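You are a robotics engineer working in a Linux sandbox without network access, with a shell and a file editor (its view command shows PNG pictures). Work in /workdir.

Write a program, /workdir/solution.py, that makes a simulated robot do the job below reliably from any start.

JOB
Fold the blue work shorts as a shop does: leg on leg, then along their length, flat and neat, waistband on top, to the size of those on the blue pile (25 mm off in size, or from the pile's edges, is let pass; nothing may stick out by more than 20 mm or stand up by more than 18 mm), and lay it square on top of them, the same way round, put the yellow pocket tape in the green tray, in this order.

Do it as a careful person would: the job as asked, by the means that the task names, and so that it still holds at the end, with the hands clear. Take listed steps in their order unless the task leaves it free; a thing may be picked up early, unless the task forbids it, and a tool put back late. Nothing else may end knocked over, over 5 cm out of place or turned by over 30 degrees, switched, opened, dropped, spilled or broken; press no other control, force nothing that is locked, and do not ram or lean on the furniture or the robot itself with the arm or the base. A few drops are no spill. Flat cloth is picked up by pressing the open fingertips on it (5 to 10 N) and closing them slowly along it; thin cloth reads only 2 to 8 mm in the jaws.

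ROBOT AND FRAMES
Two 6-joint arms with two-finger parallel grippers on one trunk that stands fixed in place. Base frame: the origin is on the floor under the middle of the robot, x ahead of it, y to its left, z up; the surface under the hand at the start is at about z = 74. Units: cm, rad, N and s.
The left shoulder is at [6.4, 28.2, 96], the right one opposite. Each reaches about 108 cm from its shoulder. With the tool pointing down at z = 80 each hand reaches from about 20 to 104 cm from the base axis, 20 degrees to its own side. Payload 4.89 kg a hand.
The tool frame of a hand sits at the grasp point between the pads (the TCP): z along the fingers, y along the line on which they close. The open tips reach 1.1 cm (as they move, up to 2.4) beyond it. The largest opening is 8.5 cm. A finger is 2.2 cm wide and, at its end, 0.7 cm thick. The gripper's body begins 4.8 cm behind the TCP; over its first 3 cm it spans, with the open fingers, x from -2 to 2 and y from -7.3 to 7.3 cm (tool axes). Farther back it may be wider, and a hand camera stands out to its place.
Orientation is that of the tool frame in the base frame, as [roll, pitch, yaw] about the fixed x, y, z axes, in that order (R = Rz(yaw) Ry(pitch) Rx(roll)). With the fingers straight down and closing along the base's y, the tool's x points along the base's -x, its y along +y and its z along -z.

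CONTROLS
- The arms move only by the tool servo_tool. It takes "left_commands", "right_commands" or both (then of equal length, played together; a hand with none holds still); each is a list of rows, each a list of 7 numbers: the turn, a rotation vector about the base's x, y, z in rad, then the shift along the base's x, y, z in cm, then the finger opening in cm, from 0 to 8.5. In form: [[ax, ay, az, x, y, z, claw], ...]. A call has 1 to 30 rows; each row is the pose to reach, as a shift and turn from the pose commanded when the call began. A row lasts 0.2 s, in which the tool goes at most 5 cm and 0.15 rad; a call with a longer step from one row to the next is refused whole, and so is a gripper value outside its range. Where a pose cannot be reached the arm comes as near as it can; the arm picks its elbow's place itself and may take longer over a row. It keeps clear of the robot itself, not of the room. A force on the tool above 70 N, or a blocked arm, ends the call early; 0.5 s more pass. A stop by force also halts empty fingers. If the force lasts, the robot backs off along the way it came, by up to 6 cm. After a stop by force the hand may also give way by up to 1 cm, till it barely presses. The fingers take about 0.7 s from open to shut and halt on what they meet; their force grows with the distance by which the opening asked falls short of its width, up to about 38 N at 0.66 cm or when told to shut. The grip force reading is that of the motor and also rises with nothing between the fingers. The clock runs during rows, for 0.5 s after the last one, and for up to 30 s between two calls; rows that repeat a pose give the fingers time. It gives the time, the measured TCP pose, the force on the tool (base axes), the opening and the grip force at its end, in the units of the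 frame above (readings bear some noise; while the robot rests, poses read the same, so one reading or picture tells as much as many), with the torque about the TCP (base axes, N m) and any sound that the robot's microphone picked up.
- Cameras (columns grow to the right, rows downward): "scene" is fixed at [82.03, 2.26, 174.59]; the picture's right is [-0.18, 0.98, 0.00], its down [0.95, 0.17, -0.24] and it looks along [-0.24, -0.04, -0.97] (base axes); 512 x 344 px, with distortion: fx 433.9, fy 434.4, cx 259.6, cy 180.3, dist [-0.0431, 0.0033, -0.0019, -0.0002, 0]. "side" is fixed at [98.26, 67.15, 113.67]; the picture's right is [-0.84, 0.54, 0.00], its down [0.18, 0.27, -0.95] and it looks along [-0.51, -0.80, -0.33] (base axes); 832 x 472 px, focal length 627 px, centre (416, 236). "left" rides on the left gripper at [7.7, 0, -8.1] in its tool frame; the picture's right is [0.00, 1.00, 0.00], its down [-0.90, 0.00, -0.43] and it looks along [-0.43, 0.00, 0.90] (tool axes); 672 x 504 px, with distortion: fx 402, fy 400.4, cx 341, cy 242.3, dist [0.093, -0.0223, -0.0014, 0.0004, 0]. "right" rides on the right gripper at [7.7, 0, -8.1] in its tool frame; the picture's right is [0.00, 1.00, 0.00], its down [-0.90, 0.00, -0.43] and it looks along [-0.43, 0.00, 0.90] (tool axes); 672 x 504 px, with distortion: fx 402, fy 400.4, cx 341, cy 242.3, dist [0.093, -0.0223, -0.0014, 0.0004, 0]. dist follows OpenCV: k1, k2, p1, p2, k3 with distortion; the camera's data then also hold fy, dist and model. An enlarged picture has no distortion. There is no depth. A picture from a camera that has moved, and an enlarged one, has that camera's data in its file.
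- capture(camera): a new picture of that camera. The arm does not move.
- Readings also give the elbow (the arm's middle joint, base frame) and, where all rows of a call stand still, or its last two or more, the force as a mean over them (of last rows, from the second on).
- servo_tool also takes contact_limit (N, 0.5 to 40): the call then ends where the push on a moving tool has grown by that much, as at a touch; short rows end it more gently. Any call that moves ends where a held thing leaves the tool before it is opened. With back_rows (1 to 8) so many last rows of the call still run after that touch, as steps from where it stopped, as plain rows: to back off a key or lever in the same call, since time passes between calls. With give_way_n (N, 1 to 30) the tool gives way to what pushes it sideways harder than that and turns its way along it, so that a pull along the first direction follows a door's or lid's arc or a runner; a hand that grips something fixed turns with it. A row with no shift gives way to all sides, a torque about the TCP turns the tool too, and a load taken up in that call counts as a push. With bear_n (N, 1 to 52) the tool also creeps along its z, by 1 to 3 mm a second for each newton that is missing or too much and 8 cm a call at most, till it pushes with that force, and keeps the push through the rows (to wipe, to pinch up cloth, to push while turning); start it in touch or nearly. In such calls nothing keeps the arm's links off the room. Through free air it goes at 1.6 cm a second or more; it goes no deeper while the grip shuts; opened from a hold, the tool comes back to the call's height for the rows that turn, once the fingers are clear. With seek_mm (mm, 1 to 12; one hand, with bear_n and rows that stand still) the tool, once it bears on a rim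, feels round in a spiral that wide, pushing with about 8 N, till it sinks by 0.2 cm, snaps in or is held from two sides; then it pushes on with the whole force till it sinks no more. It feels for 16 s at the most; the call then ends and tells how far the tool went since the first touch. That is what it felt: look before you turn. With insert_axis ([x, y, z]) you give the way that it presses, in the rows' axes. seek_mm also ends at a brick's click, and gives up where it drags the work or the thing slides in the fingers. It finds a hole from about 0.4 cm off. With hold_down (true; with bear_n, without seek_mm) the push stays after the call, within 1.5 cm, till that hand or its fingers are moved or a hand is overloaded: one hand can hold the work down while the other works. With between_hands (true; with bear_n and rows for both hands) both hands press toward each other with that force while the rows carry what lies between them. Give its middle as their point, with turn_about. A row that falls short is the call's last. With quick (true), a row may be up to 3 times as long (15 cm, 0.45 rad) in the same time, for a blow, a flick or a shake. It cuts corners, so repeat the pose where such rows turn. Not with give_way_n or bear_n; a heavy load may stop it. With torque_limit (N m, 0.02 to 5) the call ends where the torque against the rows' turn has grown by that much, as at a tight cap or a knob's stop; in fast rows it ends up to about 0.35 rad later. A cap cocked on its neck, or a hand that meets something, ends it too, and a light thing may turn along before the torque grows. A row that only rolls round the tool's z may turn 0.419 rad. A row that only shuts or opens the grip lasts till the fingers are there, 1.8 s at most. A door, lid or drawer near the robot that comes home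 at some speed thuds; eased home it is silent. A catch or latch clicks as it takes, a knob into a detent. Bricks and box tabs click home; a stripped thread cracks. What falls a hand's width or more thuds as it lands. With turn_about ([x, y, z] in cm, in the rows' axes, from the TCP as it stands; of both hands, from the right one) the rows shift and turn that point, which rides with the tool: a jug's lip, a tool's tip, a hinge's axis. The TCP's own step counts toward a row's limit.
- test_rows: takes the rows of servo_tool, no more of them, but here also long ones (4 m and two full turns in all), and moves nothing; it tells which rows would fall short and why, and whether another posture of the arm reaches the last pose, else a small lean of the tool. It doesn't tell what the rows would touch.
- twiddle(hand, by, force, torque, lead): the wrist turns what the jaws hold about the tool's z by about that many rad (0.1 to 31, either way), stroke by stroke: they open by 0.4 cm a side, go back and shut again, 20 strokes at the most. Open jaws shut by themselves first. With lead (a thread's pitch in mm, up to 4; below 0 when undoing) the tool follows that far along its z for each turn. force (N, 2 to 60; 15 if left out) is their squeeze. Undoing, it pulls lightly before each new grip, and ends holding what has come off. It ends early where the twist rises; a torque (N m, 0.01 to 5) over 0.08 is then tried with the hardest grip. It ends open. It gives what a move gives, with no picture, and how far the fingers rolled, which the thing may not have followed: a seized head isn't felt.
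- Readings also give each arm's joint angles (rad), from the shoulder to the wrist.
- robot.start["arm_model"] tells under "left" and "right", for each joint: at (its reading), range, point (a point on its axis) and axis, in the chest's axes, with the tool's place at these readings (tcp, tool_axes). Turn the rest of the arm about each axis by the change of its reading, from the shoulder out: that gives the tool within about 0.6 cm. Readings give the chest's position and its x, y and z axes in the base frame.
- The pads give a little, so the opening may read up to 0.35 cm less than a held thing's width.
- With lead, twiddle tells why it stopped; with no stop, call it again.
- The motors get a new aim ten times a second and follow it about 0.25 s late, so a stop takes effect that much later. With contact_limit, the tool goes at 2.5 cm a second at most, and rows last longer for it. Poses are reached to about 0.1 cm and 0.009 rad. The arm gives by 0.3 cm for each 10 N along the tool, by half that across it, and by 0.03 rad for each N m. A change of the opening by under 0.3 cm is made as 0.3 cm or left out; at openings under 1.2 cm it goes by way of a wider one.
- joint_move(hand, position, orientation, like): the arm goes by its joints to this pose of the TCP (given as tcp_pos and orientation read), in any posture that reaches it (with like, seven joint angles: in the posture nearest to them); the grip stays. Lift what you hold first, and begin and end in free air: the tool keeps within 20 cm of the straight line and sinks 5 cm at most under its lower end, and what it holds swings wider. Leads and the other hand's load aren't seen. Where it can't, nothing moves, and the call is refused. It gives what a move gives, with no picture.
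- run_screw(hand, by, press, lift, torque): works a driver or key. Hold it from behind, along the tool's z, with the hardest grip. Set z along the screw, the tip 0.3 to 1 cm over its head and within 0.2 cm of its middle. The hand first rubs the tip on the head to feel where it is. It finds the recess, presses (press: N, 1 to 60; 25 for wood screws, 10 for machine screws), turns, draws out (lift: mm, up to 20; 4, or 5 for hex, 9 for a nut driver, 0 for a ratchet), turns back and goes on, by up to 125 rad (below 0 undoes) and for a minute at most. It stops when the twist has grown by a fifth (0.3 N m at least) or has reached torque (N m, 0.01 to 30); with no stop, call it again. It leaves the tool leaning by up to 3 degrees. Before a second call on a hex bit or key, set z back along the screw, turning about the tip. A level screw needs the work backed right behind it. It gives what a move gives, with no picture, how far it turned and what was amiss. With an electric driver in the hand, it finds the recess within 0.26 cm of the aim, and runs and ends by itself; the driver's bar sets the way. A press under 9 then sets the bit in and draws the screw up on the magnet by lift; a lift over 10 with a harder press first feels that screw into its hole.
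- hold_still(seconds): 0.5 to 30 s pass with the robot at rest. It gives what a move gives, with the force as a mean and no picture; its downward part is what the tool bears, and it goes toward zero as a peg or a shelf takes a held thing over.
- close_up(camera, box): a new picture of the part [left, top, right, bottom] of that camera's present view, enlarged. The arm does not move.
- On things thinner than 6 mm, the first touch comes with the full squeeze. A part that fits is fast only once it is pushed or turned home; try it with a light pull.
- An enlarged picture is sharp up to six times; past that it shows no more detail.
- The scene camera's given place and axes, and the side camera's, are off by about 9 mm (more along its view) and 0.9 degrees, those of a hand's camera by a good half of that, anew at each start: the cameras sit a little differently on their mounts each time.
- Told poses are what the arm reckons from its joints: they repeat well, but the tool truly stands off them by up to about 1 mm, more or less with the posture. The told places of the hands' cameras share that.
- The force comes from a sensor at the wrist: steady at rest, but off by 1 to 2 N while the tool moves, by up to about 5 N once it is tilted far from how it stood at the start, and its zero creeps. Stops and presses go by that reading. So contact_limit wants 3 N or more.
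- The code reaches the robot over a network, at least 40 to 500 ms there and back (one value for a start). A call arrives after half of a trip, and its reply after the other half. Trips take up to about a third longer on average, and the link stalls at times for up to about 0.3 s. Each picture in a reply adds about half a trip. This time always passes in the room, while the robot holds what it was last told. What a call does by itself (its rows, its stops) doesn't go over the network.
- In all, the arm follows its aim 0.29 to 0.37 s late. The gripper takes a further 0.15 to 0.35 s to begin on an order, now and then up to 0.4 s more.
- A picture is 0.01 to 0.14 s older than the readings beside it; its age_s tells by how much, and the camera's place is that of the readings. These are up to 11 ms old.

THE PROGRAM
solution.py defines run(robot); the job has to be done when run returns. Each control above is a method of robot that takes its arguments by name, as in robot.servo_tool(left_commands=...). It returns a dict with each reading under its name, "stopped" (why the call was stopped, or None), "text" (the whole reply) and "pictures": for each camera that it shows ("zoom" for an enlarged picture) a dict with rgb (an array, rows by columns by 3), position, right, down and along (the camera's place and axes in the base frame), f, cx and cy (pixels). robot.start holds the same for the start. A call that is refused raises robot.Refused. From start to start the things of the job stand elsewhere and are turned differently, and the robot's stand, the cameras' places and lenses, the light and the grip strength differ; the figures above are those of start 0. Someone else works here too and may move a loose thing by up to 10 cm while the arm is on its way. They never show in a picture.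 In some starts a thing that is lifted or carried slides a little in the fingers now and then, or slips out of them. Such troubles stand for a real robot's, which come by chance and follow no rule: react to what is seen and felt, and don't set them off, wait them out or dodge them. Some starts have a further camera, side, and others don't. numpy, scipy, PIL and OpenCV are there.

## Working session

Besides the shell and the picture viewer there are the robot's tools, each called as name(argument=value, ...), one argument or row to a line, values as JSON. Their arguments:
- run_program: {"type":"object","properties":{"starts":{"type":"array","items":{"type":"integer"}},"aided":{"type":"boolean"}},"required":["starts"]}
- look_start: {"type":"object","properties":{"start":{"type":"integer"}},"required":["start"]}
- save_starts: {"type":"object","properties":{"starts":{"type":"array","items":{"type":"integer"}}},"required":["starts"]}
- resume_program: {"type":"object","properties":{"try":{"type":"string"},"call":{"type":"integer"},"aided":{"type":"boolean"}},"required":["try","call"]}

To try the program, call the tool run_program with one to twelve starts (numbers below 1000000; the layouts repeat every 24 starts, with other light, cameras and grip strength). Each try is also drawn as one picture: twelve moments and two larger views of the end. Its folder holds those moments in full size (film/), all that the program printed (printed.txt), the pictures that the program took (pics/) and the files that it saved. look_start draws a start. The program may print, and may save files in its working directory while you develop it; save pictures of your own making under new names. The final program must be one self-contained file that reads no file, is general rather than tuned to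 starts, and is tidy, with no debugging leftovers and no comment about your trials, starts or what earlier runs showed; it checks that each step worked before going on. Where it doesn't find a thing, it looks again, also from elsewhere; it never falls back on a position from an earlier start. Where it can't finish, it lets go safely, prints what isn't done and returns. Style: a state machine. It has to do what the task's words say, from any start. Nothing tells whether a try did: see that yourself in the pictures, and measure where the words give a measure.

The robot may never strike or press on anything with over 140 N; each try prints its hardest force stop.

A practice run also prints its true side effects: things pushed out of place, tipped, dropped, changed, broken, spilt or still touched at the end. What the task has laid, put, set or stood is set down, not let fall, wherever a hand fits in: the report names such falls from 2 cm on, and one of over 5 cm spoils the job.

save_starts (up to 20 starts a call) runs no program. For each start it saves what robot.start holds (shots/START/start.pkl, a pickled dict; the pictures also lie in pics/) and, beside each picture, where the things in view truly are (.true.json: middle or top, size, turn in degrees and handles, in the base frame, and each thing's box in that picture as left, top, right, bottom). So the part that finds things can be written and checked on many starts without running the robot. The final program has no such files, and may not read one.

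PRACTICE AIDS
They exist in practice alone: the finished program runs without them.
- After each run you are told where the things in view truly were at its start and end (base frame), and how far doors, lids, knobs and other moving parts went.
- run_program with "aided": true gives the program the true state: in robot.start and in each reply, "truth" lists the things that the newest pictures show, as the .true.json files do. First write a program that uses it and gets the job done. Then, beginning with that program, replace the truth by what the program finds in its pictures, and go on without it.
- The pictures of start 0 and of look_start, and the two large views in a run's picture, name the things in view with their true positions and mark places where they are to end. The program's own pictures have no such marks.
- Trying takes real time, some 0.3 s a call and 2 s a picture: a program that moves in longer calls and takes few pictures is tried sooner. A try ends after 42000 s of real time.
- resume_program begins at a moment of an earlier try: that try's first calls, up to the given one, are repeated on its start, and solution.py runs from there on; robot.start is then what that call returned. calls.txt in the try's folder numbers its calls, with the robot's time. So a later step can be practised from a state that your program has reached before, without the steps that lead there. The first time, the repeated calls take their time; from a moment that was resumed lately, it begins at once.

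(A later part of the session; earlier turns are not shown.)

```bash
cd /workdir; ls; ls dev runs; wc -l dev/*.py; cat dev/mk.sh
```

```text
dev
pics
runs
shots
solution.py
start0
dev:
c1.py
c2.py
chain.py
chain2.py
chain3.py
core.py
core_e4.py
core_e5.py
dbg.py
e1.py
e10.py
e11.py
e2.py
e3.py
e4.py
e5.py
e6.py
geo.py
job.py
kin.py
lays.pkl
lib0.py
m1.png
m15.png
m2.png
m3.png
m9.png
mk.sh
mk36.py
mock.py
mont.py
off.py
r1.py
r11.py
r12.py
r2.py
r3.py
r4.py
r5.py
r6.py
six.sh
skills.py
skills_e4.py
skills_e5.py
t1.py
t2.py
v1.py
v2.py
v3.py
w1.py
w2.py
w3.py
w4.py
w5.py
w6.py
w7.py

runs:
002_start1
004_start3
005_start15
005_start3
005_start9
006_start0
006_start1
006_start11
006_start17
006_start2
006_start22
006_start23
006_start5
006_start6
006_start7
006_start8
006_start9
007_start12
007_start13
007_start15
007_start16
007_start19
007_start3
008_start13
008_start15
008_start3
009_start12
009_start13
009_start15
009_start17
009_start21
009_start3
010_start25
010_start29
010_start34
010_start36
010_start43
010_start47
011_start25
011_start29
011_start34
011_start36
011_start43
011_start47
012_start36
013_start36
    30 dev/c1.py
    24 dev/c2.py
    45 dev/chain.py
    43 dev/chain2.py
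    23 dev/chain3.py
   698 dev/core.py
   480 dev/core_e4.py
   564 dev/core_e5.py
    84 dev/dbg.py
    14 dev/e1.py
    43 dev/e10.py
    64 dev/e11.py
    38 dev/e2.py
     7 dev/e3.py
   123 dev/e4.py
   144 dev/e5.py
    17 dev/e6.py
    18 dev/geo.py
   729 dev/job.py
    25 dev/kin.py
    60 dev/lib0.py
    11 dev/mk36.py
   140 dev/mock.py
    15 dev/mont.py
    59 dev/off.py
    19 dev/r1.py
    16 dev/r11.py
    22 dev/r12.py
    15 dev/r2.py
    12 dev/r3.py
    14 dev/r4.py
     9 dev/r5.py
    17 dev/r6.py
   316 dev/skills.py
   208 dev/skills_e4.py
   316 dev/skills_e5.py
    21 dev/t1.py
    32 dev/t2.py
    13 dev/v1.py
    19 dev/v2.py
    17 dev/v3.py
    31 dev/w1.py
    16 dev/w2.py
    16 dev/w3.py
    25 dev/w4.py
    13 dev/w5.py
    18 dev/w6.py
    15 dev/w7.py
  4698 total
cd /workdir/dev; cat core.py job.py dbg.py $1 > ../solution.py
```

```bash
cd /workdir; cat dev/core.py
```

```text
"""Folds the work shorts onto their pile, then puts the pocket tape in the tray.

Lengths are in cm and angles in degrees, in the robot's base frame.
"""
from collections import Counter, namedtuple
from enum import Enum, auto
from itertools import combinations, product

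import cv2
import numpy as np
from scipy.ndimage import gaussian_filter1d, map_coordinates
from scipy.optimize import least_squares
from scipy.spatial.transform import Rotation

HANDS = ("left", "right")
SIDE = {"left": 1.0, "right": -1.0}
OTHER = {"left": "right", "right": "left"}
TABLE_Z = 74.0
UP = np.array([0.0, 0.0, 1.0])
DOWN = np.diag([-1.0, 1.0, -1.0])
WIDE = 8.5
FINGERTIP = 2.4

WAIST, BAND, SEAM, RISE, HIP, LENGTH = 37.6, 4.0, 23.0, 28.7, 27.3, 46.5
HALF_SHORTS = np.array([(0.0, 0.0), (0.0, WAIST / 2), (-27.0, HIP), (-LENGTH, 29.7), (-LENGTH, 5.5), (-RISE, 0.0)])
TAPE_LABEL_Z = TABLE_Z + 2.6
TAPE_GRIP_Z = TABLE_Z + 2.5
TRAY_MIDDLE_Z = TABLE_Z + 1.2
TRAY_OUTLINE = np.array([(-7.0, -4.3), (7.0, -4.3), (7.0, 4.3), (-7.0, 4.3)])
PILE_SIZE = np.array([26.9, 30.6])
PILE_TOP = TABLE_Z + 3.2
PILE_OUTLINE = np.array([(0.0, -0.2), (26.9, 0.0), (26.9, 19.0), (23.0, 19.0), (19.4, 21.2), (19.4, 28.8),
                         (18.0, 28.9), (17.9, 30.4), (4.0, 29.0), (0.0, 27.3)])


# ---------------------------------------------------------------- geometry

def first(items):
    """The first item that is there, or None."""
    return next((item for item in items if item is not None), None)


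def unit(v):
    v = np.asarray(v, float)
    return v / max(np.linalg.norm(v), 1e-9)


def dist(a, b):
    return float(np.linalg.norm(np.asarray(a, float) - b))


def mix(a, b, share):
    return a + share * (b - a)


def heading(v):
    return float(np.degrees(np.arctan2(v[1], v[0])))


def direction(degrees):
    return np.array([np.cos(np.radians(degrees)), np.sin(np.radians(degrees))])


def left_of(v):
    return np.array([-v[1], v[0]])


def wrap(degrees, period=360.0):
    return (degrees + period / 2) % period - period / 2


def at(xy, z):
    return np.array([xy[0], xy[1], z], float)


def turn(axis, degrees):
    return Rotation.from_rotvec(unit(axis) * np.radians(degrees)).as_matrix()


def tool(yaw, tilt=0.0, towards=None):
    """Fingers down and turned by yaw, then their tips swung by tilt towards a heading."""
    axis = at(-left_of(direction(yaw if towards is None else towards)), 0.0)
    return turn(axis, tilt) @ turn(UP, yaw) @ DOWN


class Arm:
    """Closed-form reach and link positions of one arm."""

    OFFSET, UPPER, FORE, WRIST, TOOL = 13.3, 42.5, 39.2, 10.0, 24.2

    def __init__(self, start, hand):
        self.side = SIDE[hand]
        self.base = np.add(start["arm_model"][hand]["point"][0], start["chest position"])

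    def azimuth(self, pos):
        d = np.asarray(pos[:2], float) - self.base[:2]
        return heading(d) + self.side * np.degrees(np.arcsin(self.OFFSET / max(np.linalg.norm(d), 14.0)))

    def wrist(self, pos, rot):
        centre = pos - self.TOOL * rot[:, 2]
        normal = at(left_of(direction(self.azimuth(centre))), 0.0)
        axis = unit(np.cross(rot[:, 2], normal))
        return centre, normal, axis, centre - self.WRIST * axis + self.side * self.OFFSET * normal

    def roll(self, pose):
        """How far the last joint is turned from the middle of its range."""
        axis = self.wrist(pose.pos, pose.rot)[2]
        return heading((-axis @ pose.rot[:, 0], axis @ pose.rot[:, 1]))

    def reaches(self, pos, rot, spare=1.5):
        _, normal, axis, wrist = self.wrist(pos, rot)
        return (17.0 < dist(wrist, self.base) < self.UPPER + self.FORE - spare
                and abs(normal @ rot[:, 2]) < 0.9 and axis @ rot[:, 0] < 0.9)

    def leaning_path(self, tips, rot, spare=1.5):
        """Poses with the shut fingertips at the tips, all swung outward from rot as little as the reach asks."""
        axis = at(-left_of(direction(self.azimuth(tips[-1]))), 0.0)
        for tilt in np.arange(0.0, 100.0, 2.5):
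            leaned = turn(axis, tilt) @ rot
            if leaned[2, 2] < 0.2 and all(self.reaches(tip - FINGERTIP * leaned[:, 2], leaned, spare) for tip in tips[::-1]):
                return [Pose(tip - FINGERTIP * leaned[:, 2], leaned) for tip in tips]
        return None

    def leaning(self, tip, rot):
        return first(self.leaning_path([tip], rot) or [])

    def spheres(self, pos, rot):
        """Centres and radii of balls that cover the arm and its hand."""
        centre, normal, axis, wrist = self.wrist(pos, rot)
        line, span = unit(wrist - self.base), dist(wrist, self.base)
        along = (self.UPPER ** 2 - self.FORE ** 2 + span ** 2) / (2 * span)
        elbow = self.base + along * line + np.sqrt(max(self.UPPER ** 2 - along ** 2, 0)) * np.cross(line, normal)
        inward = -self.side * self.OFFSET * normal
        links = [(self.base + inward, elbow + inward, 7.5), (elbow + inward, elbow, 7.5), (elbow, wrist, 6.5),
                 (wrist, wrist + inward, 6.5), (wrist + inward - 3 * axis, centre, 6.5),
                 (centre - 3 * rot[:, 2], pos - 12 * rot[:, 2], 6.0),
                 (pos + rot @ [0, -5, -7], pos + rot @ [0, 5, -7], 4.0),
                 (pos + rot @ [0, -4, -1], pos + rot @ [0, 4, -1], 3.0),
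                 (pos + rot @ [4, 0, -12], pos + rot @ [8, 0, -9], 4.0)]
        parts = [np.linspace([*a, r], [*b, r], int(dist(a, b) / 3) + 2) for a, b, r in links]
        return np.vstack(parts)


# ---------------------------------------------------------------- motion

class Trouble(Exception):
    """A step did not go as planned; the state machine decides how to go on."""


class Pose(namedtuple("Pose", "pos rot grip", defaults=(None, None, None))):

    @property
    def tip(self):
        return self.pos + FINGERTIP * self.rot[:, 2]


class Move:
    """Rows of 0.2 s for one or both hands, put together leg by leg and then played."""

    def __init__(self, body):
        self.body = body
        self.rows = [dict(body.aim)]
        self.hands = set()

    def end(self, hand):
        return self.rows[-1][hand]

    def to(self, goals, step=4.5, rows=1, smooth=False):
        """A straight leg to the goals; what a goal leaves out stays as it is."""
        legs = {}
        for hand, goal in goals.items():
            start = self.end(hand)
            shift = np.zeros(3) if goal.pos is None else goal.pos - start.pos
            spin = np.zeros(3) if goal.rot is None else Rotation.from_matrix(goal.rot @ start.rot.T).as_rotvec()
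            legs[hand] = start, shift, spin, 0.0 if goal.grip is None else goal.grip - start.grip
            rows = max(rows, np.linalg.norm(shift) / step, np.linalg.norm(spin) / (0.03 * max(step, 4.5)))
        count = int(np.ceil(rows * (1.5 if smooth else 1.0) - 1e-6))
        for s in np.arange(1, count + 1) / count:
            s = s * s * (3 - 2 * s) if smooth else s
            self.rows.append({**self.rows[-1], **{
                hand: Pose(start.pos + s * shift, Rotation.from_rotvec(s * spin).as_matrix() @ start.rot, start.grip + s * widen)
                for hand, (start, shift, spin, widen) in legs.items()}})
        self.hands.update(goals)
        return self

    def shift(self, hands, by, grip=None, **pace):
        return self.to({h: Pose(self.end(h).pos + by, None, grip) for h in hands}, **pace)

    def wait(self, hands, rows, grip=None):
        """Stays in place but for a hair's breadth, as rows that stand still would each wait for the fingers."""
        for row in range(rows):
            self.to({h: Pose(self.end(h).pos + (0.05 * (-1) ** row, 0.0, 0.0), None,
                             None if grip is None else mix(self.end(h).grip, grip, 1 / (rows - row))) for h in hands})
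        return self

    def run(self, **options):
        stopped = self.play(**options)
        if stopped:
            raise Trouble(stopped)

    def play(self, **options):
        """Returns why the robot stopped early, or None."""
        body, todo = self.body, self.rows[1:]
        while todo:
            rows = {h: np.array([self.command(body.aim[h], row[h]) for row in todo[:30]]) for h in self.hands}
            turned = np.max([np.linalg.norm(r[:, :3], axis=1) for r in rows.values()], axis=0)
            count = max(int(np.cumprod(turned < 2.0).sum()), 1)
            steps = np.vstack([np.diff(r[:count], axis=0, prepend=0.0) for r in rows.values()])
            quick = np.linalg.norm(steps[:, 3:6], axis=1).max() > 4.98 or np.linalg.norm(steps[:, :3], axis=1).max() > 0.149
            commands = {h + "_commands": np.round(r[:count], 4).tolist() for h, r in rows.items()}
            body.state = body.robot.servo_tool(**commands, **options, **({"quick": True} if quick else {}))
            last, todo = todo[count - 1], todo[count:]
            for hand in self.hands:
                body.aim[hand] = Pose(body.pos(hand), body.rot(hand), last[hand].grip)
            if body.state["stopped"]:
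                return body.state["stopped"]
            if any(dist(body.pos(h), last[h].pos) > 2.5 or dist(body.rot(h), last[h].rot) > 0.12 for h in self.hands):
                return "an arm fell short"
        return None

    @staticmethod
    def command(base, pose):
        return [*Rotation.from_matrix(pose.rot @ base.rot.T).as_rotvec(), *(pose.pos - base.pos), np.clip(pose.grip, 0.0, WIDE)]


class Body:
    """The robot's two hands: where they are, and what they see."""

    CAMERA = np.array([7.7, 0.0, -8.1])
    SIGHT = 21.0

    def __init__(self, robot):
        self.robot = robot
        self.state = robot.start
        self.arm = {h: Arm(robot.start, h) for h in HANDS}
        self.mounting = {h: np.zeros(6) for h in HANDS}
        self.aim = {h: Pose(self.pos(h), self.rot(h), WIDE if self.opening(h) > 1.6 else 0.0) for h in HANDS}

    def pos(self, hand):
        return np.array(self.state[hand + "_tcp_pos"], float)

    def rot(self, hand):
        return Rotation.from_euler("xyz", self.state[hand + "_orientation"]).as_matrix()

    def opening(self, hand):
        return self.state[hand + "_opening"]

    def move(self):
        return Move(self)

    def gap(self, poses):
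        """The least distance between the two arms."""
        a, b = (self.arm[h].spheres(poses[h].pos, poses[h].rot) for h in HANDS)
        return float((np.linalg.norm(a[:, None, :3] - b[:, :3], axis=2) - a[:, None, 3] - b[:, 3]).min())

    def viewpoint(self, hand, target, distance, yaw=None, least=0.0):
        """The most upright pose from which the camera sees a place on the table clear of the fingers."""
        arm = self.arm[hand]
        azimuth = arm.azimuth(target)
        side = at(left_of(direction(azimuth if yaw is None else yaw)), 0.0)
        for slant in np.radians(np.arange(least, 70.0, 4.0)):
            sight = at(np.sin(slant) * direction(azimuth), -np.cos(slant))
            y = unit(side - (side @ sight) * sight)
            z = turn(y, self.SIGHT) @ sight
            rot = np.column_stack([np.cross(y, z), y, z])
            pos = at(target, TABLE_Z) - distance * sight - rot @ self.CAMERA
            if arm.reaches(pos, rot):
                return Pose(pos, rot, WIDE)
        raise Trouble("no view of that place")

    def capture(self, camera):
        """A picture, with the parts that the robot itself hides marked."""
        pic = dict(self.robot.capture(camera=camera)["pictures"][camera], camera=camera)
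        pic["hidden"] = robot_mask(pic, camera, {h: (self.arm[h], self.pos(h), self.rot(h), self.opening(h)) for h in HANDS})
        return remounted(pic, self.mounting.get(camera, np.zeros(6)))


# ---------------------------------------------------------------- pictures

def camera_axes(pic):
    return np.array([pic["right"], pic["down"], pic["along"]], float).T


def remounted(pic, error):
    """The picture with its camera shifted and turned by the error, in the camera's own axes."""
    axes = camera_axes(pic)
    right, down, along = (axes @ Rotation.from_rotvec(error[3:], degrees=True).as_matrix()).T
    return {**pic, "position": pic["position"] + axes @ error[:3], "right": right, "down": down, "along": along}


def mounting_error(sightings):
    """The camera's error that makes its sightings of one mark agree, and the worst miss that is left."""
    def misses(x):
        found = []
        for pic, point in sightings:
            moved = remounted(pic, x[:6])
            ray = camera_axes(moved) @ camera_axes(pic).T @ (point - pic["position"])
            found.append((moved["position"] + ray * (point[2] - moved["position"][2]) / ray[2])[:2] - x[6:])
        return np.ravel(found)

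    fit = least_squares(lambda x: np.r_[misses(x) / 0.15, x[:6] / 0.5], np.r_[np.zeros(6), sightings[-1][1][:2]]).x
    return fit[:6], np.abs(misses(fit)).max()


def project(pic, points):
    d = np.asarray(points, np.float32) - np.float32(pic["position"])
    depth = d @ np.float32(pic["along"])
    safe = np.maximum(depth, 0.5)
    x, y = d @ np.float32(pic["right"]) / safe, d @ np.float32(pic["down"]) / safe
    k1, k2, p1, p2, _ = pic.get("dist", np.zeros(5))
    r2 = np.minimum(x * x + y * y, 1.5)
    gain = 1 + r2 * (k1 + r2 * k2)
    u = pic["cx"] + pic["f"] * (x * gain + 2 * p1 * x * y + p2 * (r2 + 2 * x * x))
    v = pic["cy"] + pic.get("fy", pic["f"]) * (y * gain + 2 * p2 * x * y + p1 * (r2 + 2 * y * y))
    return np.stack([u, v], -1).astype(np.float32), depth


def robot_mask(pic, camera, hands):
    mask = np.zeros(pic["rgb"].shape[:2], np.uint8)
    for hand, (arm, pos, rot, opening) in hands.items():
        if hand == camera:
            for side in (-1, 1):
                inner = opening / 2 - 0.25
                finger = [(x, side * y, z) for x in (-1.4, 1.4) for y, z in
                          ((inner, 2.5 - 0.017 * opening ** 2), (inner + 1.5, 2.5 - 0.017 * opening ** 2),
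                           (inner + 3.6, -3.5), (inner - 0.6, -5.0), (inner + 3.6, -5.0))]
                pixels, _ = project(pic, pos + np.array(finger) @ rot.T)
                cv2.fillConvexPoly(mask, cv2.convexHull(pixels.astype(np.int32)), 1)
        else:
            balls = arm.spheres(pos, rot)
            for pixel, depth, radius in zip(*project(pic, balls[:, :3]), balls[:, 3]):
                if depth > 8.0:
                    cv2.circle(mask, (int(pixel[0]), int(pixel[1])), int(1.15 * pic["f"] * radius / depth), 1, -1)
    return mask.astype(bool)


class Grid:
    """Square cells over the table's plane: columns run along x, rows along y."""

    CELL = 0.25
    ORIGIN = np.array([5.0, -80.0])
    SHAPE = (660, 540)
    XY = ORIGIN + CELL * np.dstack(np.meshgrid(np.arange(SHAPE[1]), np.arange(SHAPE[0])))

    @classmethod
    def cells(cls, xy):
        return np.round((np.asarray(xy) - cls.ORIGIN) / cls.CELL).astype(np.int32)

    @classmethod
    def fill(cls, polygon):
        return cv2.fillPoly(np.zeros(cls.SHAPE, np.uint8), [cls.cells(polygon)], 1).astype(bool)

    @classmethod
    def read(cls, image, xy):
        c = cls.cells(xy)
< truncated lines 356-398 >
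..., with its colours taken relative to the table's."""

    def __init__(self, pic, z=TABLE_Z, table=None):
        pixels, depth = project(pic, np.dstack([Grid.XY, np.full(Grid.SHAPE, z)]))
        rgb = cv2.remap(pic["rgb"], pixels, None, cv2.INTER_LINEAR)
        free = np.uint8(~pic["hidden"])
        free[:2] = free[-2:] = free[:, :2] = free[:, -2:] = 0
        self.seen = cv2.remap(free, pixels, None, cv2.INTER_NEAREST).astype(bool) & (depth > 1.0)
        colour = np.log(cv2.GaussianBlur(rgb.astype(np.float32), (0, 0), 0.8) + 3.0)
        where = self.seen if table is None else self.seen & table
        samples = colour[where][::7] if where.sum() > 700 else colour.reshape(-1, 3)[::7]
        warm = 2 * samples[:, 0] - samples[:, 2]
        white = np.median(samples[warm >= np.percentile(warm, 85)], axis=0)
        colour -= white
        self.light = colour[..., 0]
        self.green = colour[..., 1] - colour[..., 0]
        self.blue = colour[..., 2] - colour[..., 0]
        grey = np.log(cv2.GaussianBlur(pic["rgb"].astype(np.float32).sum(2), (0, 0), 0.7) + 10.0)
        self.grey = cv2.GaussianBlur(cv2.remap(grey, pixels, None, cv2.INTER_LINEAR), (0, 0), 0.8)

    def table(self):
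        return self.seen & (self.light > -0.42) & (np.abs(self.blue) < 0.12) & (np.abs(self.green) < 0.07)

    def cloth(self):
        return (self.seen & (self.blue - 0.2 * self.light > 0.3) & (self.blue > -0.1) & (self.light < -0.3)
                & (self.green < 0.72 * self.blue + 0.08))

    def yellow(self):
        return self.seen & (self.blue < -0.55) & (self.green < 0.1) & (self.green > -0.4) & (self.light > -0.9)

    def tray(self):
        return self.seen & (self.green > 0.4) & (self.green - self.blue > 0.3)


def cloth_in(views):
    """Cells that some view shows as cloth and none as bare table."""
    return np.any([v.cloth() for v in views], axis=0) & ~np.any([v.table() for v in views], axis=0)


def best_span(values):
    """First and last index of the run with the largest sum."""
    total = np.r_[0.0, np.cumsum(values)]
    last = int(np.argmax(total - np.minimum.accumulate(total)))
    return int(np.argmin(total[:last + 1])), last


class Table:
    """The rectangle of the table top; inward points from its near edge to its far edge."""

    def __init__(self, views):
        votes = np.zeros(Grid.SHAPE, np.float32)
        for v in views:
            plain = v.table()
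            votes += np.where(plain, np.clip(1.4 + 5 * v.light, -0.3, 1), np.where(v.cloth() | v.tray(), -0.05, -1.0)) * v.seen
        votes = np.clip(votes, -1, 1) - 0.02
        parts = Grid.blobs(Grid.morph(votes > 0.5, cv2.MORPH_OPEN, 1.5), 1500.0)
        if not parts:
            raise Trouble("the table is not in view")
        (cx, cy), (w, h), angle = cv2.minAreaRect(Grid.outline(parts[0]).astype(np.float32))
        angle += 90.0 if w > h else 0.0
        angle += 180.0 if direction(angle) @ (cx, cy) < 0 else 0.0
        fits = [self.fit(votes, np.array([cx, cy]), angle + change) for change in np.arange(-6.0, 6.1, 1.0)]
        _, self.yaw, self.middle, self.half = max(fits, key=lambda f: f[0])
        self.yaw = wrap(self.yaw)
        self.inward = direction(self.yaw)
        self.across = left_of(self.inward)
        self.mask = self.clearance(Grid.XY) > 0.0

    @staticmethod
    def fit(votes, middle, yaw):
        steps = np.arange(-80.0, 80.0, 0.5)
        axes = np.array([direction(yaw), left_of(direction(yaw))])
        cut = Grid.read(votes, middle + steps[:, None, None] * axes[0] + steps[None, :, None] * axes[1])
        rows, cols = (130, 190), (90, 230)
        for _ in range(3):
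            rows = best_span(cut[:, cols[0]:cols[1]].sum(1))
            cols = best_span(cut[rows[0]:rows[1]].sum(0))
        spans = np.array([rows, cols]) * 0.5 - 80.25
        return cut[rows[0]:rows[1], cols[0]:cols[1]].sum(), yaw, middle + spans.mean(1) @ axes, np.diff(spans)[:, 0] / 2

    def clearance(self, xy):
        """How far a point lies inside the nearest edge."""
        d = np.asarray(xy) - self.middle
        return np.minimum(self.half[0] - np.abs(d @ self.inward), self.half[1] - np.abs(d @ self.across))


def inward_at(mask, point, radius=5.0):
    inside = Grid.XY[mask]
    return unit(inside[np.linalg.norm(inside - point, axis=1) < radius].mean(0) - point)


def corners(mask, radius=4.0):
    """Convex corners of an outline, the sharpest first, as (tip, inward direction, opening angle)."""
    size = 2 * int(radius / Grid.CELL) + 1
    disc = cv2.getStructuringElement(cv2.MORPH_ELLIPSE, (size, size)).astype(np.float32)
    line = Grid.outline(mask)
    angle = 360.0 * Grid.read(cv2.filter2D(mask.astype(np.float32), -1, disc / disc.sum()), line)
    found = []
    for k in np.argsort(angle):
        if angle[k] > 150.0:
            break
        if all(dist(line[k], tip) > 1.5 * radius for tip, _, _ in found):
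            found.append((line[k], inward_at(mask, line[k]), float(angle[k])))
    return found


class Frame:
    """Axes of a thing on the table: a runs along its length, b to the right of that."""

    def __init__(self, origin, yaw):
        self.origin, self.yaw = np.asarray(origin, float), yaw
        self.a = direction(yaw)
        self.b = -left_of(self.a)

    def place(self, ab):
        return self.origin + np.asarray(ab, float) @ np.array([self.a, self.b])

    def local(self, xy):
        return (np.asarray(xy) - self.origin) @ np.array([self.a, self.b]).T

    def moved(self, ab):
        return Frame(self.place(ab), self.yaw)

    def along(self, points, weights=None):
        """The frame shifted sideways and turned so that its a axis runs through the points."""
        slope, offset = np.polyfit(*self.local(points).T, 1, w=weights)
        return Frame(self.place((0.0, offset)), self.yaw - np.degrees(np.arctan(slope)))


def patch(a_range, b_range, count=8):
    return np.array([(a, b) for a in np.linspace(*a_range, count) for b in np.linspace(*b_range, count)])


def line_between(start, end, spacing=0.5):
    return np.linspace(start, end, int(dist(start, end) / spacing) + 2)


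def along_outline(polygon, spacing=1.0):
    return np.vstack([line_between(p, q, spacing)[:-1] for p, q in zip(polygon, np.roll(polygon, -1, axis=0))])


def whole_part(view, mask, table, least, most):
    """The largest part of the mask on the table, if its area is right and all of it is in the picture."""
    parts = Grid.blobs(Grid.morph(mask & (table.clearance(Grid.XY) > -1.0), cv2.MORPH_CLOSE, 0.5), least)
    return next((part for part in parts if Grid.area(part) < most and view.seen[Grid.morph(part, cv2.MORPH_DILATE, 0.5)].all()), None)


def find_tape(pic, table):
    view = TopView(pic, TAPE_LABEL_Z, table.mask)
    part = whole_part(view, view.yellow(), table, 8.0, 50.0)
    if part is None:
        return None
    label = part & (view.light < -0.7) & (view.blue > -0.3)
    return Frame(Grid.XY[label if Grid.area(label) > 2.0 else part].mean(0), table.yaw)


def find_tray(pic, table):
    view = TopView(pic, TRAY_MIDDLE_Z, table.mask)
    part = whole_part(view, view.tray(), table, 70.0, 250.0)
    if part is None:
        return None
    middle, (w, h), angle = cv2.minAreaRect(Grid.outline(part).astype(np.float32))
    return Frame(middle, angle + (90.0 if h > w else 0.0))


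def find_pile(pics, table):
    """The pile's frame, from the corner where its fold meets its straight side."""
    views = [TopView(pic, PILE_TOP - 0.6, table.mask) for pic in pics]
    cloth = Grid.morph(cloth_in(views) & (table.clearance(Grid.XY) > -2.0), cv2.MORPH_CLOSE, 0.5)
    votes = (cloth.astype(np.float32) - (np.any([v.table() for v in views], axis=0) & ~cloth))[::4, ::4]
    middle, best = PILE_SIZE / 2, (-np.inf,)
    for yaw in range(0, 360, 6):
        shape = np.round(Frame((25, 25), yaw).place(PILE_OUTLINE - middle) * 16).astype(np.int32)
        inside = cv2.fillPoly(np.zeros((51, 51), np.uint8), [shape], 1, shift=4)
        ring = cv2.dilate(inside, np.ones((5, 5), np.uint8)) - inside
        score = cv2.filter2D(votes, -1, (inside / inside.sum() - ring / ring.sum()).astype(np.float32) / 2)
        cell = np.unravel_index(np.argmax(score), score.shape)
        best = max(best, (score[cell], yaw, *Grid.XY[::4, ::4][cell]))
    if best[0] < 0.7:
        return None
    outside, rim = Grid.outside(cloth), along_outline(PILE_OUTLINE) - middle
    start = np.array(best[1:])
    fit = least_squares(lambda p: outside(Frame(p[1:] + start[1:] - 10.0, p[0] + start[0] - 10.0).place(rim)), [10.0] * 3,
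                        loss="cauchy", f_scale=0.5, diff_step=0.01).x + start - 10.0
    return Frame(fit[1:], wrap(fit[0])).moved(-middle)


Waist = namedtuple("Waist", "seam grips whole")


class Shorts:
    """The shorts as they lie on the table, seen from above."""

    def __init__(self, views, mask):
        self.views, self.mask = views, mask
        self.outside = Grid.outside(mask)
        self.middle = Grid.XY[mask].mean(0)
        self.area = Grid.area(mask)
        self.seen = np.any([view.seen for view in views], axis=0)

    def all_in_view(self, table):
        rim = Grid.morph(self.mask, cv2.MORPH_DILATE, 1.0) & ~self.mask & table.mask
        return bool(rim.any() and self.seen[rim].mean() > 0.95)

    def edge(self, start, way, most):
        """How far one goes from start before leaving the cloth."""
        steps = np.arange(0.0, most, 0.1)
        inside = self.outside(start + steps[:, None] * way) < 0.0
        return most if inside.all() else float(steps[np.argmin(inside)])

    def trace(self, course, stray):
        """Follows a stitched line that keeps within stray of the course; gives its points and how plain each is."""
        along = np.gradient(course, axis=0)
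        across = along[:, ::-1] * (-1.0, 1.0) / np.maximum(np.linalg.norm(along, axis=1, keepdims=True), 1e-9)
        strip = course[:, None] + np.arange(-stray - 0.5, stray + 0.51, 0.25)[:, None] * across[:, None]
        gain = 0.0
        for view in self.views:
            grey = Grid.sample(view.grey, strip)
            valley = np.minimum(grey[:, :-4], grey[:, 4:]) - grey[:, 2:-2]
            faint = np.maximum(grey[:, :-4], grey[:, 4:]) - grey[:, 2:-2] < 0.2
            gain = np.maximum(gain, np.clip((valley - 0.008) / 0.018, 0.0, 1.4) * faint * Grid.read(view.seen, strip[:, 2:-2]))
        gain *= self.outside(strip[:, 2:-2]) < -0.9
        total, steps = gain[0], []
        for row in gain[1:]:
            ways = np.array([np.r_[-np.inf, total[:-1]] - 0.3, total, np.r_[total[1:], -np.inf] - 0.3])
            total = ways.max(0) + row
            steps.append(ways.argmax(0) - 1)
        path = [int(total.argmax())]
        for step in steps[::-1]:
            path.insert(0, path[0] + step[path[0]])
        index = np.arange(len(gain))
        return strip[index, np.add(path, 2)], np.minimum(gain[index, path], 1.0)

    def waist(self):
        """The waistband, if its line and the centre seam that meets it are in view."""
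        core = Grid.depth(self.mask) > BAND + 0.4
        if Grid.area(core) < 100.0:
            return None
        course = gaussian_filter1d(Grid.outline(core), 6.0, axis=0, mode="wrap")[::2]
        points, plain = self.trace(np.vstack([course, course[:70]]), 2.0)
        for _ in range(4):
            first, last = best_span(plain - 0.6)
            if last - first < 20:
                return None
            band = points[first:last]
            plain[np.isin(np.arange(len(plain)) % len(course), np.arange(first, last) % len(course))] = 0.0
            frame = Frame(band[len(band) // 2], heading(band[-4] - band[3]) + 90.0)
            if self.outside(frame.place((3.0, 0.0))) < self.outside(frame.place((-3.0, 0.0))):
                frame = Frame(frame.origin, frame.yaw + 180.0)
            seam, sure = self.trace(line_between(*frame.place([(-3.0, 0.0), (-17.0, 0.0)])), dist(band[0], band[-1]) / 2 + 4.0)
            if sure.mean() > 0.7:
                frame = frame.along(seam, sure)
                frame = frame.moved((frame.local(band[np.argmin(np.abs(frame.local(band)[:, 1]))])[0], 0.0))
                halves = [self.band_half(frame, side) for side in (-1.0, 1.0)]
                if all(halves) and dist(halves[0][0], halves[1][0]) > 19.0:
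                    return Waist(self.seam(frame), [half[:2] for half in halves], all(half[2] for half in halves))
        return None

    def band_half(self, frame, side):
        """A place on the band's line to one side of the seam, the way to the band's edge there, and if that is its corner."""
        points, plain = self.trace(line_between(frame.origin, frame.place((0.0, side * WAIST / 2))), 6.0)
        last = int(np.argmax(np.cumsum(plain - 0.45)))
        if last < 14 or abs(frame.local(points[2])[0]) > 1.5:
            return None
        way = unit(points[last - 2] - points[max(last - 18, 0)])
        outward = side * left_of(way)
        start = points[last - 6]
        run = self.edge(start + 1.2 * outward, way, 10.0)
        length = dist(start, frame.origin) + run
        length = length if length < WAIST / 2 + 2.0 else min(dist(points[last], frame.origin) + 0.7, WAIST / 2)
        if length > 15.5:
            return start + (length - dist(start, frame.origin) - 2.2) * way, outward, True
        return points[int(np.clip(4.0 * length - 42.0, 6, last - 4))], outward, False

    def seam(self, frame):
        """Both ends of the centre seam, at the band's line and at the crotch, if all of it lies open."""
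        points, plain = self.trace(line_between(*frame.place([(-1.0, 0.0), (2.0 - SEAM, 0.0)])), 3.0)
        if plain.mean() < 0.6 or plain[-12:].mean() < 0.4:
            return None
        top = frame.along(points[:14], plain[:14] + 0.01).origin
        end = frame.along(points[-14:], plain[-14:] + 0.01).moved((4.0 - SEAM, 0.0))
        crotch = end.place((-self.edge(end.origin, -end.a, 10.0), 0.0))
        return (top, crotch) if -2.5 < dist(top, crotch) - SEAM < 3.5 else None

    def doubled(self, guess):
        """The frame at the waist's end of the fold of shorts that lie leg on leg."""
        frame = guess
        for _ in range(2):
            starts = frame.place([(a, 10.0) for a in np.arange(-26.0, -3.9, 1.0)])
            frame = frame.along([start - self.edge(start, -frame.b, 16.0) * frame.b for start in starts])
        ahead = np.median([self.edge(frame.place((-10.0, b)), frame.a, 18.0) for b in np.arange(2.0, 14.0)])
        return frame.moved((ahead - 10.0, 0.0))

    def covers(self, polygon, table, margin):
        """The share of a shape, but for a margin and what lies off the table, that is cloth."""
        core = (Grid.depth(Grid.fill(polygon)) > margin) & (table.clearance(Grid.XY) > 2.0) & self.seen
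        return float(self.mask[core].mean()) if core.any() else 0.0

    def beyond(self, polygon):
        """How far the cloth sticks out of a shape."""
        return float(Grid.depth(~Grid.fill(polygon))[self.mask].max())
```

```bash
cd /workdir; sed -n 340,402p dev/core.py
```

```text
    CELL = 0.25
    ORIGIN = np.array([5.0, -80.0])
    SHAPE = (660, 540)
    XY = ORIGIN + CELL * np.dstack(np.meshgrid(np.arange(SHAPE[1]), np.arange(SHAPE[0])))

    @classmethod
    def cells(cls, xy):
        return np.round((np.asarray(xy) - cls.ORIGIN) / cls.CELL).astype(np.int32)

    @classmethod
    def fill(cls, polygon):
        return cv2.fillPoly(np.zeros(cls.SHAPE, np.uint8), [cls.cells(polygon)], 1).astype(bool)

    @classmethod
    def read(cls, image, xy):
        c = cls.cells(xy)
        return image[np.clip(c[..., 1], 0, cls.SHAPE[0] - 1), np.clip(c[..., 0], 0, cls.SHAPE[1] - 1)]

    @classmethod
    def sample(cls, image, xy):
        cells = (np.reshape(xy, (-1, 2)) - cls.ORIGIN) / cls.CELL
        return map_coordinates(image, cells.T[::-1], order=1, mode="nearest").reshape(np.shape(xy)[:-1])

    @classmethod
    def morph(cls, mask, operation, radius):
        size = 2 * int(round(radius / cls.CELL)) + 1
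        disc = cv2.getStructuringElement(cv2.MORPH_ELLIPSE, (size, size))
        return cv2.morphologyEx(mask.astype(np.uint8), operation, disc).astype(bool)

    @classmethod
    def depth(cls, mask):
        """How far each cell lies inside the mask."""
        return cls.CELL * cv2.distanceTransform(mask.astype(np.uint8), cv2.DIST_L2, 5)

    @classmethod
    def outside(cls, mask):
        """A function that gives how far points lie outside the mask; inside, it is below zero."""
        field = cls.depth(~mask) - cls.depth(mask)
        return lambda xy: cls.sample(field, xy)

    @classmethod
    def area(cls, mask):
        return float(mask.sum()) * cls.CELL ** 2

    @classmethod
    def blobs(cls, mask, least):
        """Connected parts of at least that area, the largest first, with their holes filled."""
        found, _ = cv2.findContours(mask.astype(np.uint8), cv2.RETR_EXTERNAL, cv2.CHAIN_APPROX_SIMPLE)
        found = sorted((c for c in found if cv2.contourArea(c) * cls.CELL ** 2 >= least), key=cv2.contourArea, reverse=True)
        return [cv2.fillPoly(np.zeros(cls.SHAPE, np.uint8), [c], 1).astype(bool) for c in found]

    @classmethod
    def outline(cls, mask):
        found, _ = cv2.findContours(mask.astype(np.uint8), cv2.RETR_EXTERNAL, cv2.CHAIN_APPROX_NONE)
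        return cls.ORIGIN + cls.CELL * max(found, key=cv2.contourArea)[:, 0]


class TopView:
    """A picture laid onto a level plane, with its colours taken relative to the table's."""

    def __init__(self, pic, z=TABLE_Z, table=None):
        pixels, depth = project(pic, np.dstack([Grid.XY, np.full(Grid.SHAPE, z)]))
        rgb = cv2.remap(pic["rgb"], pixels, None, cv2.INTER_LINEAR)
```

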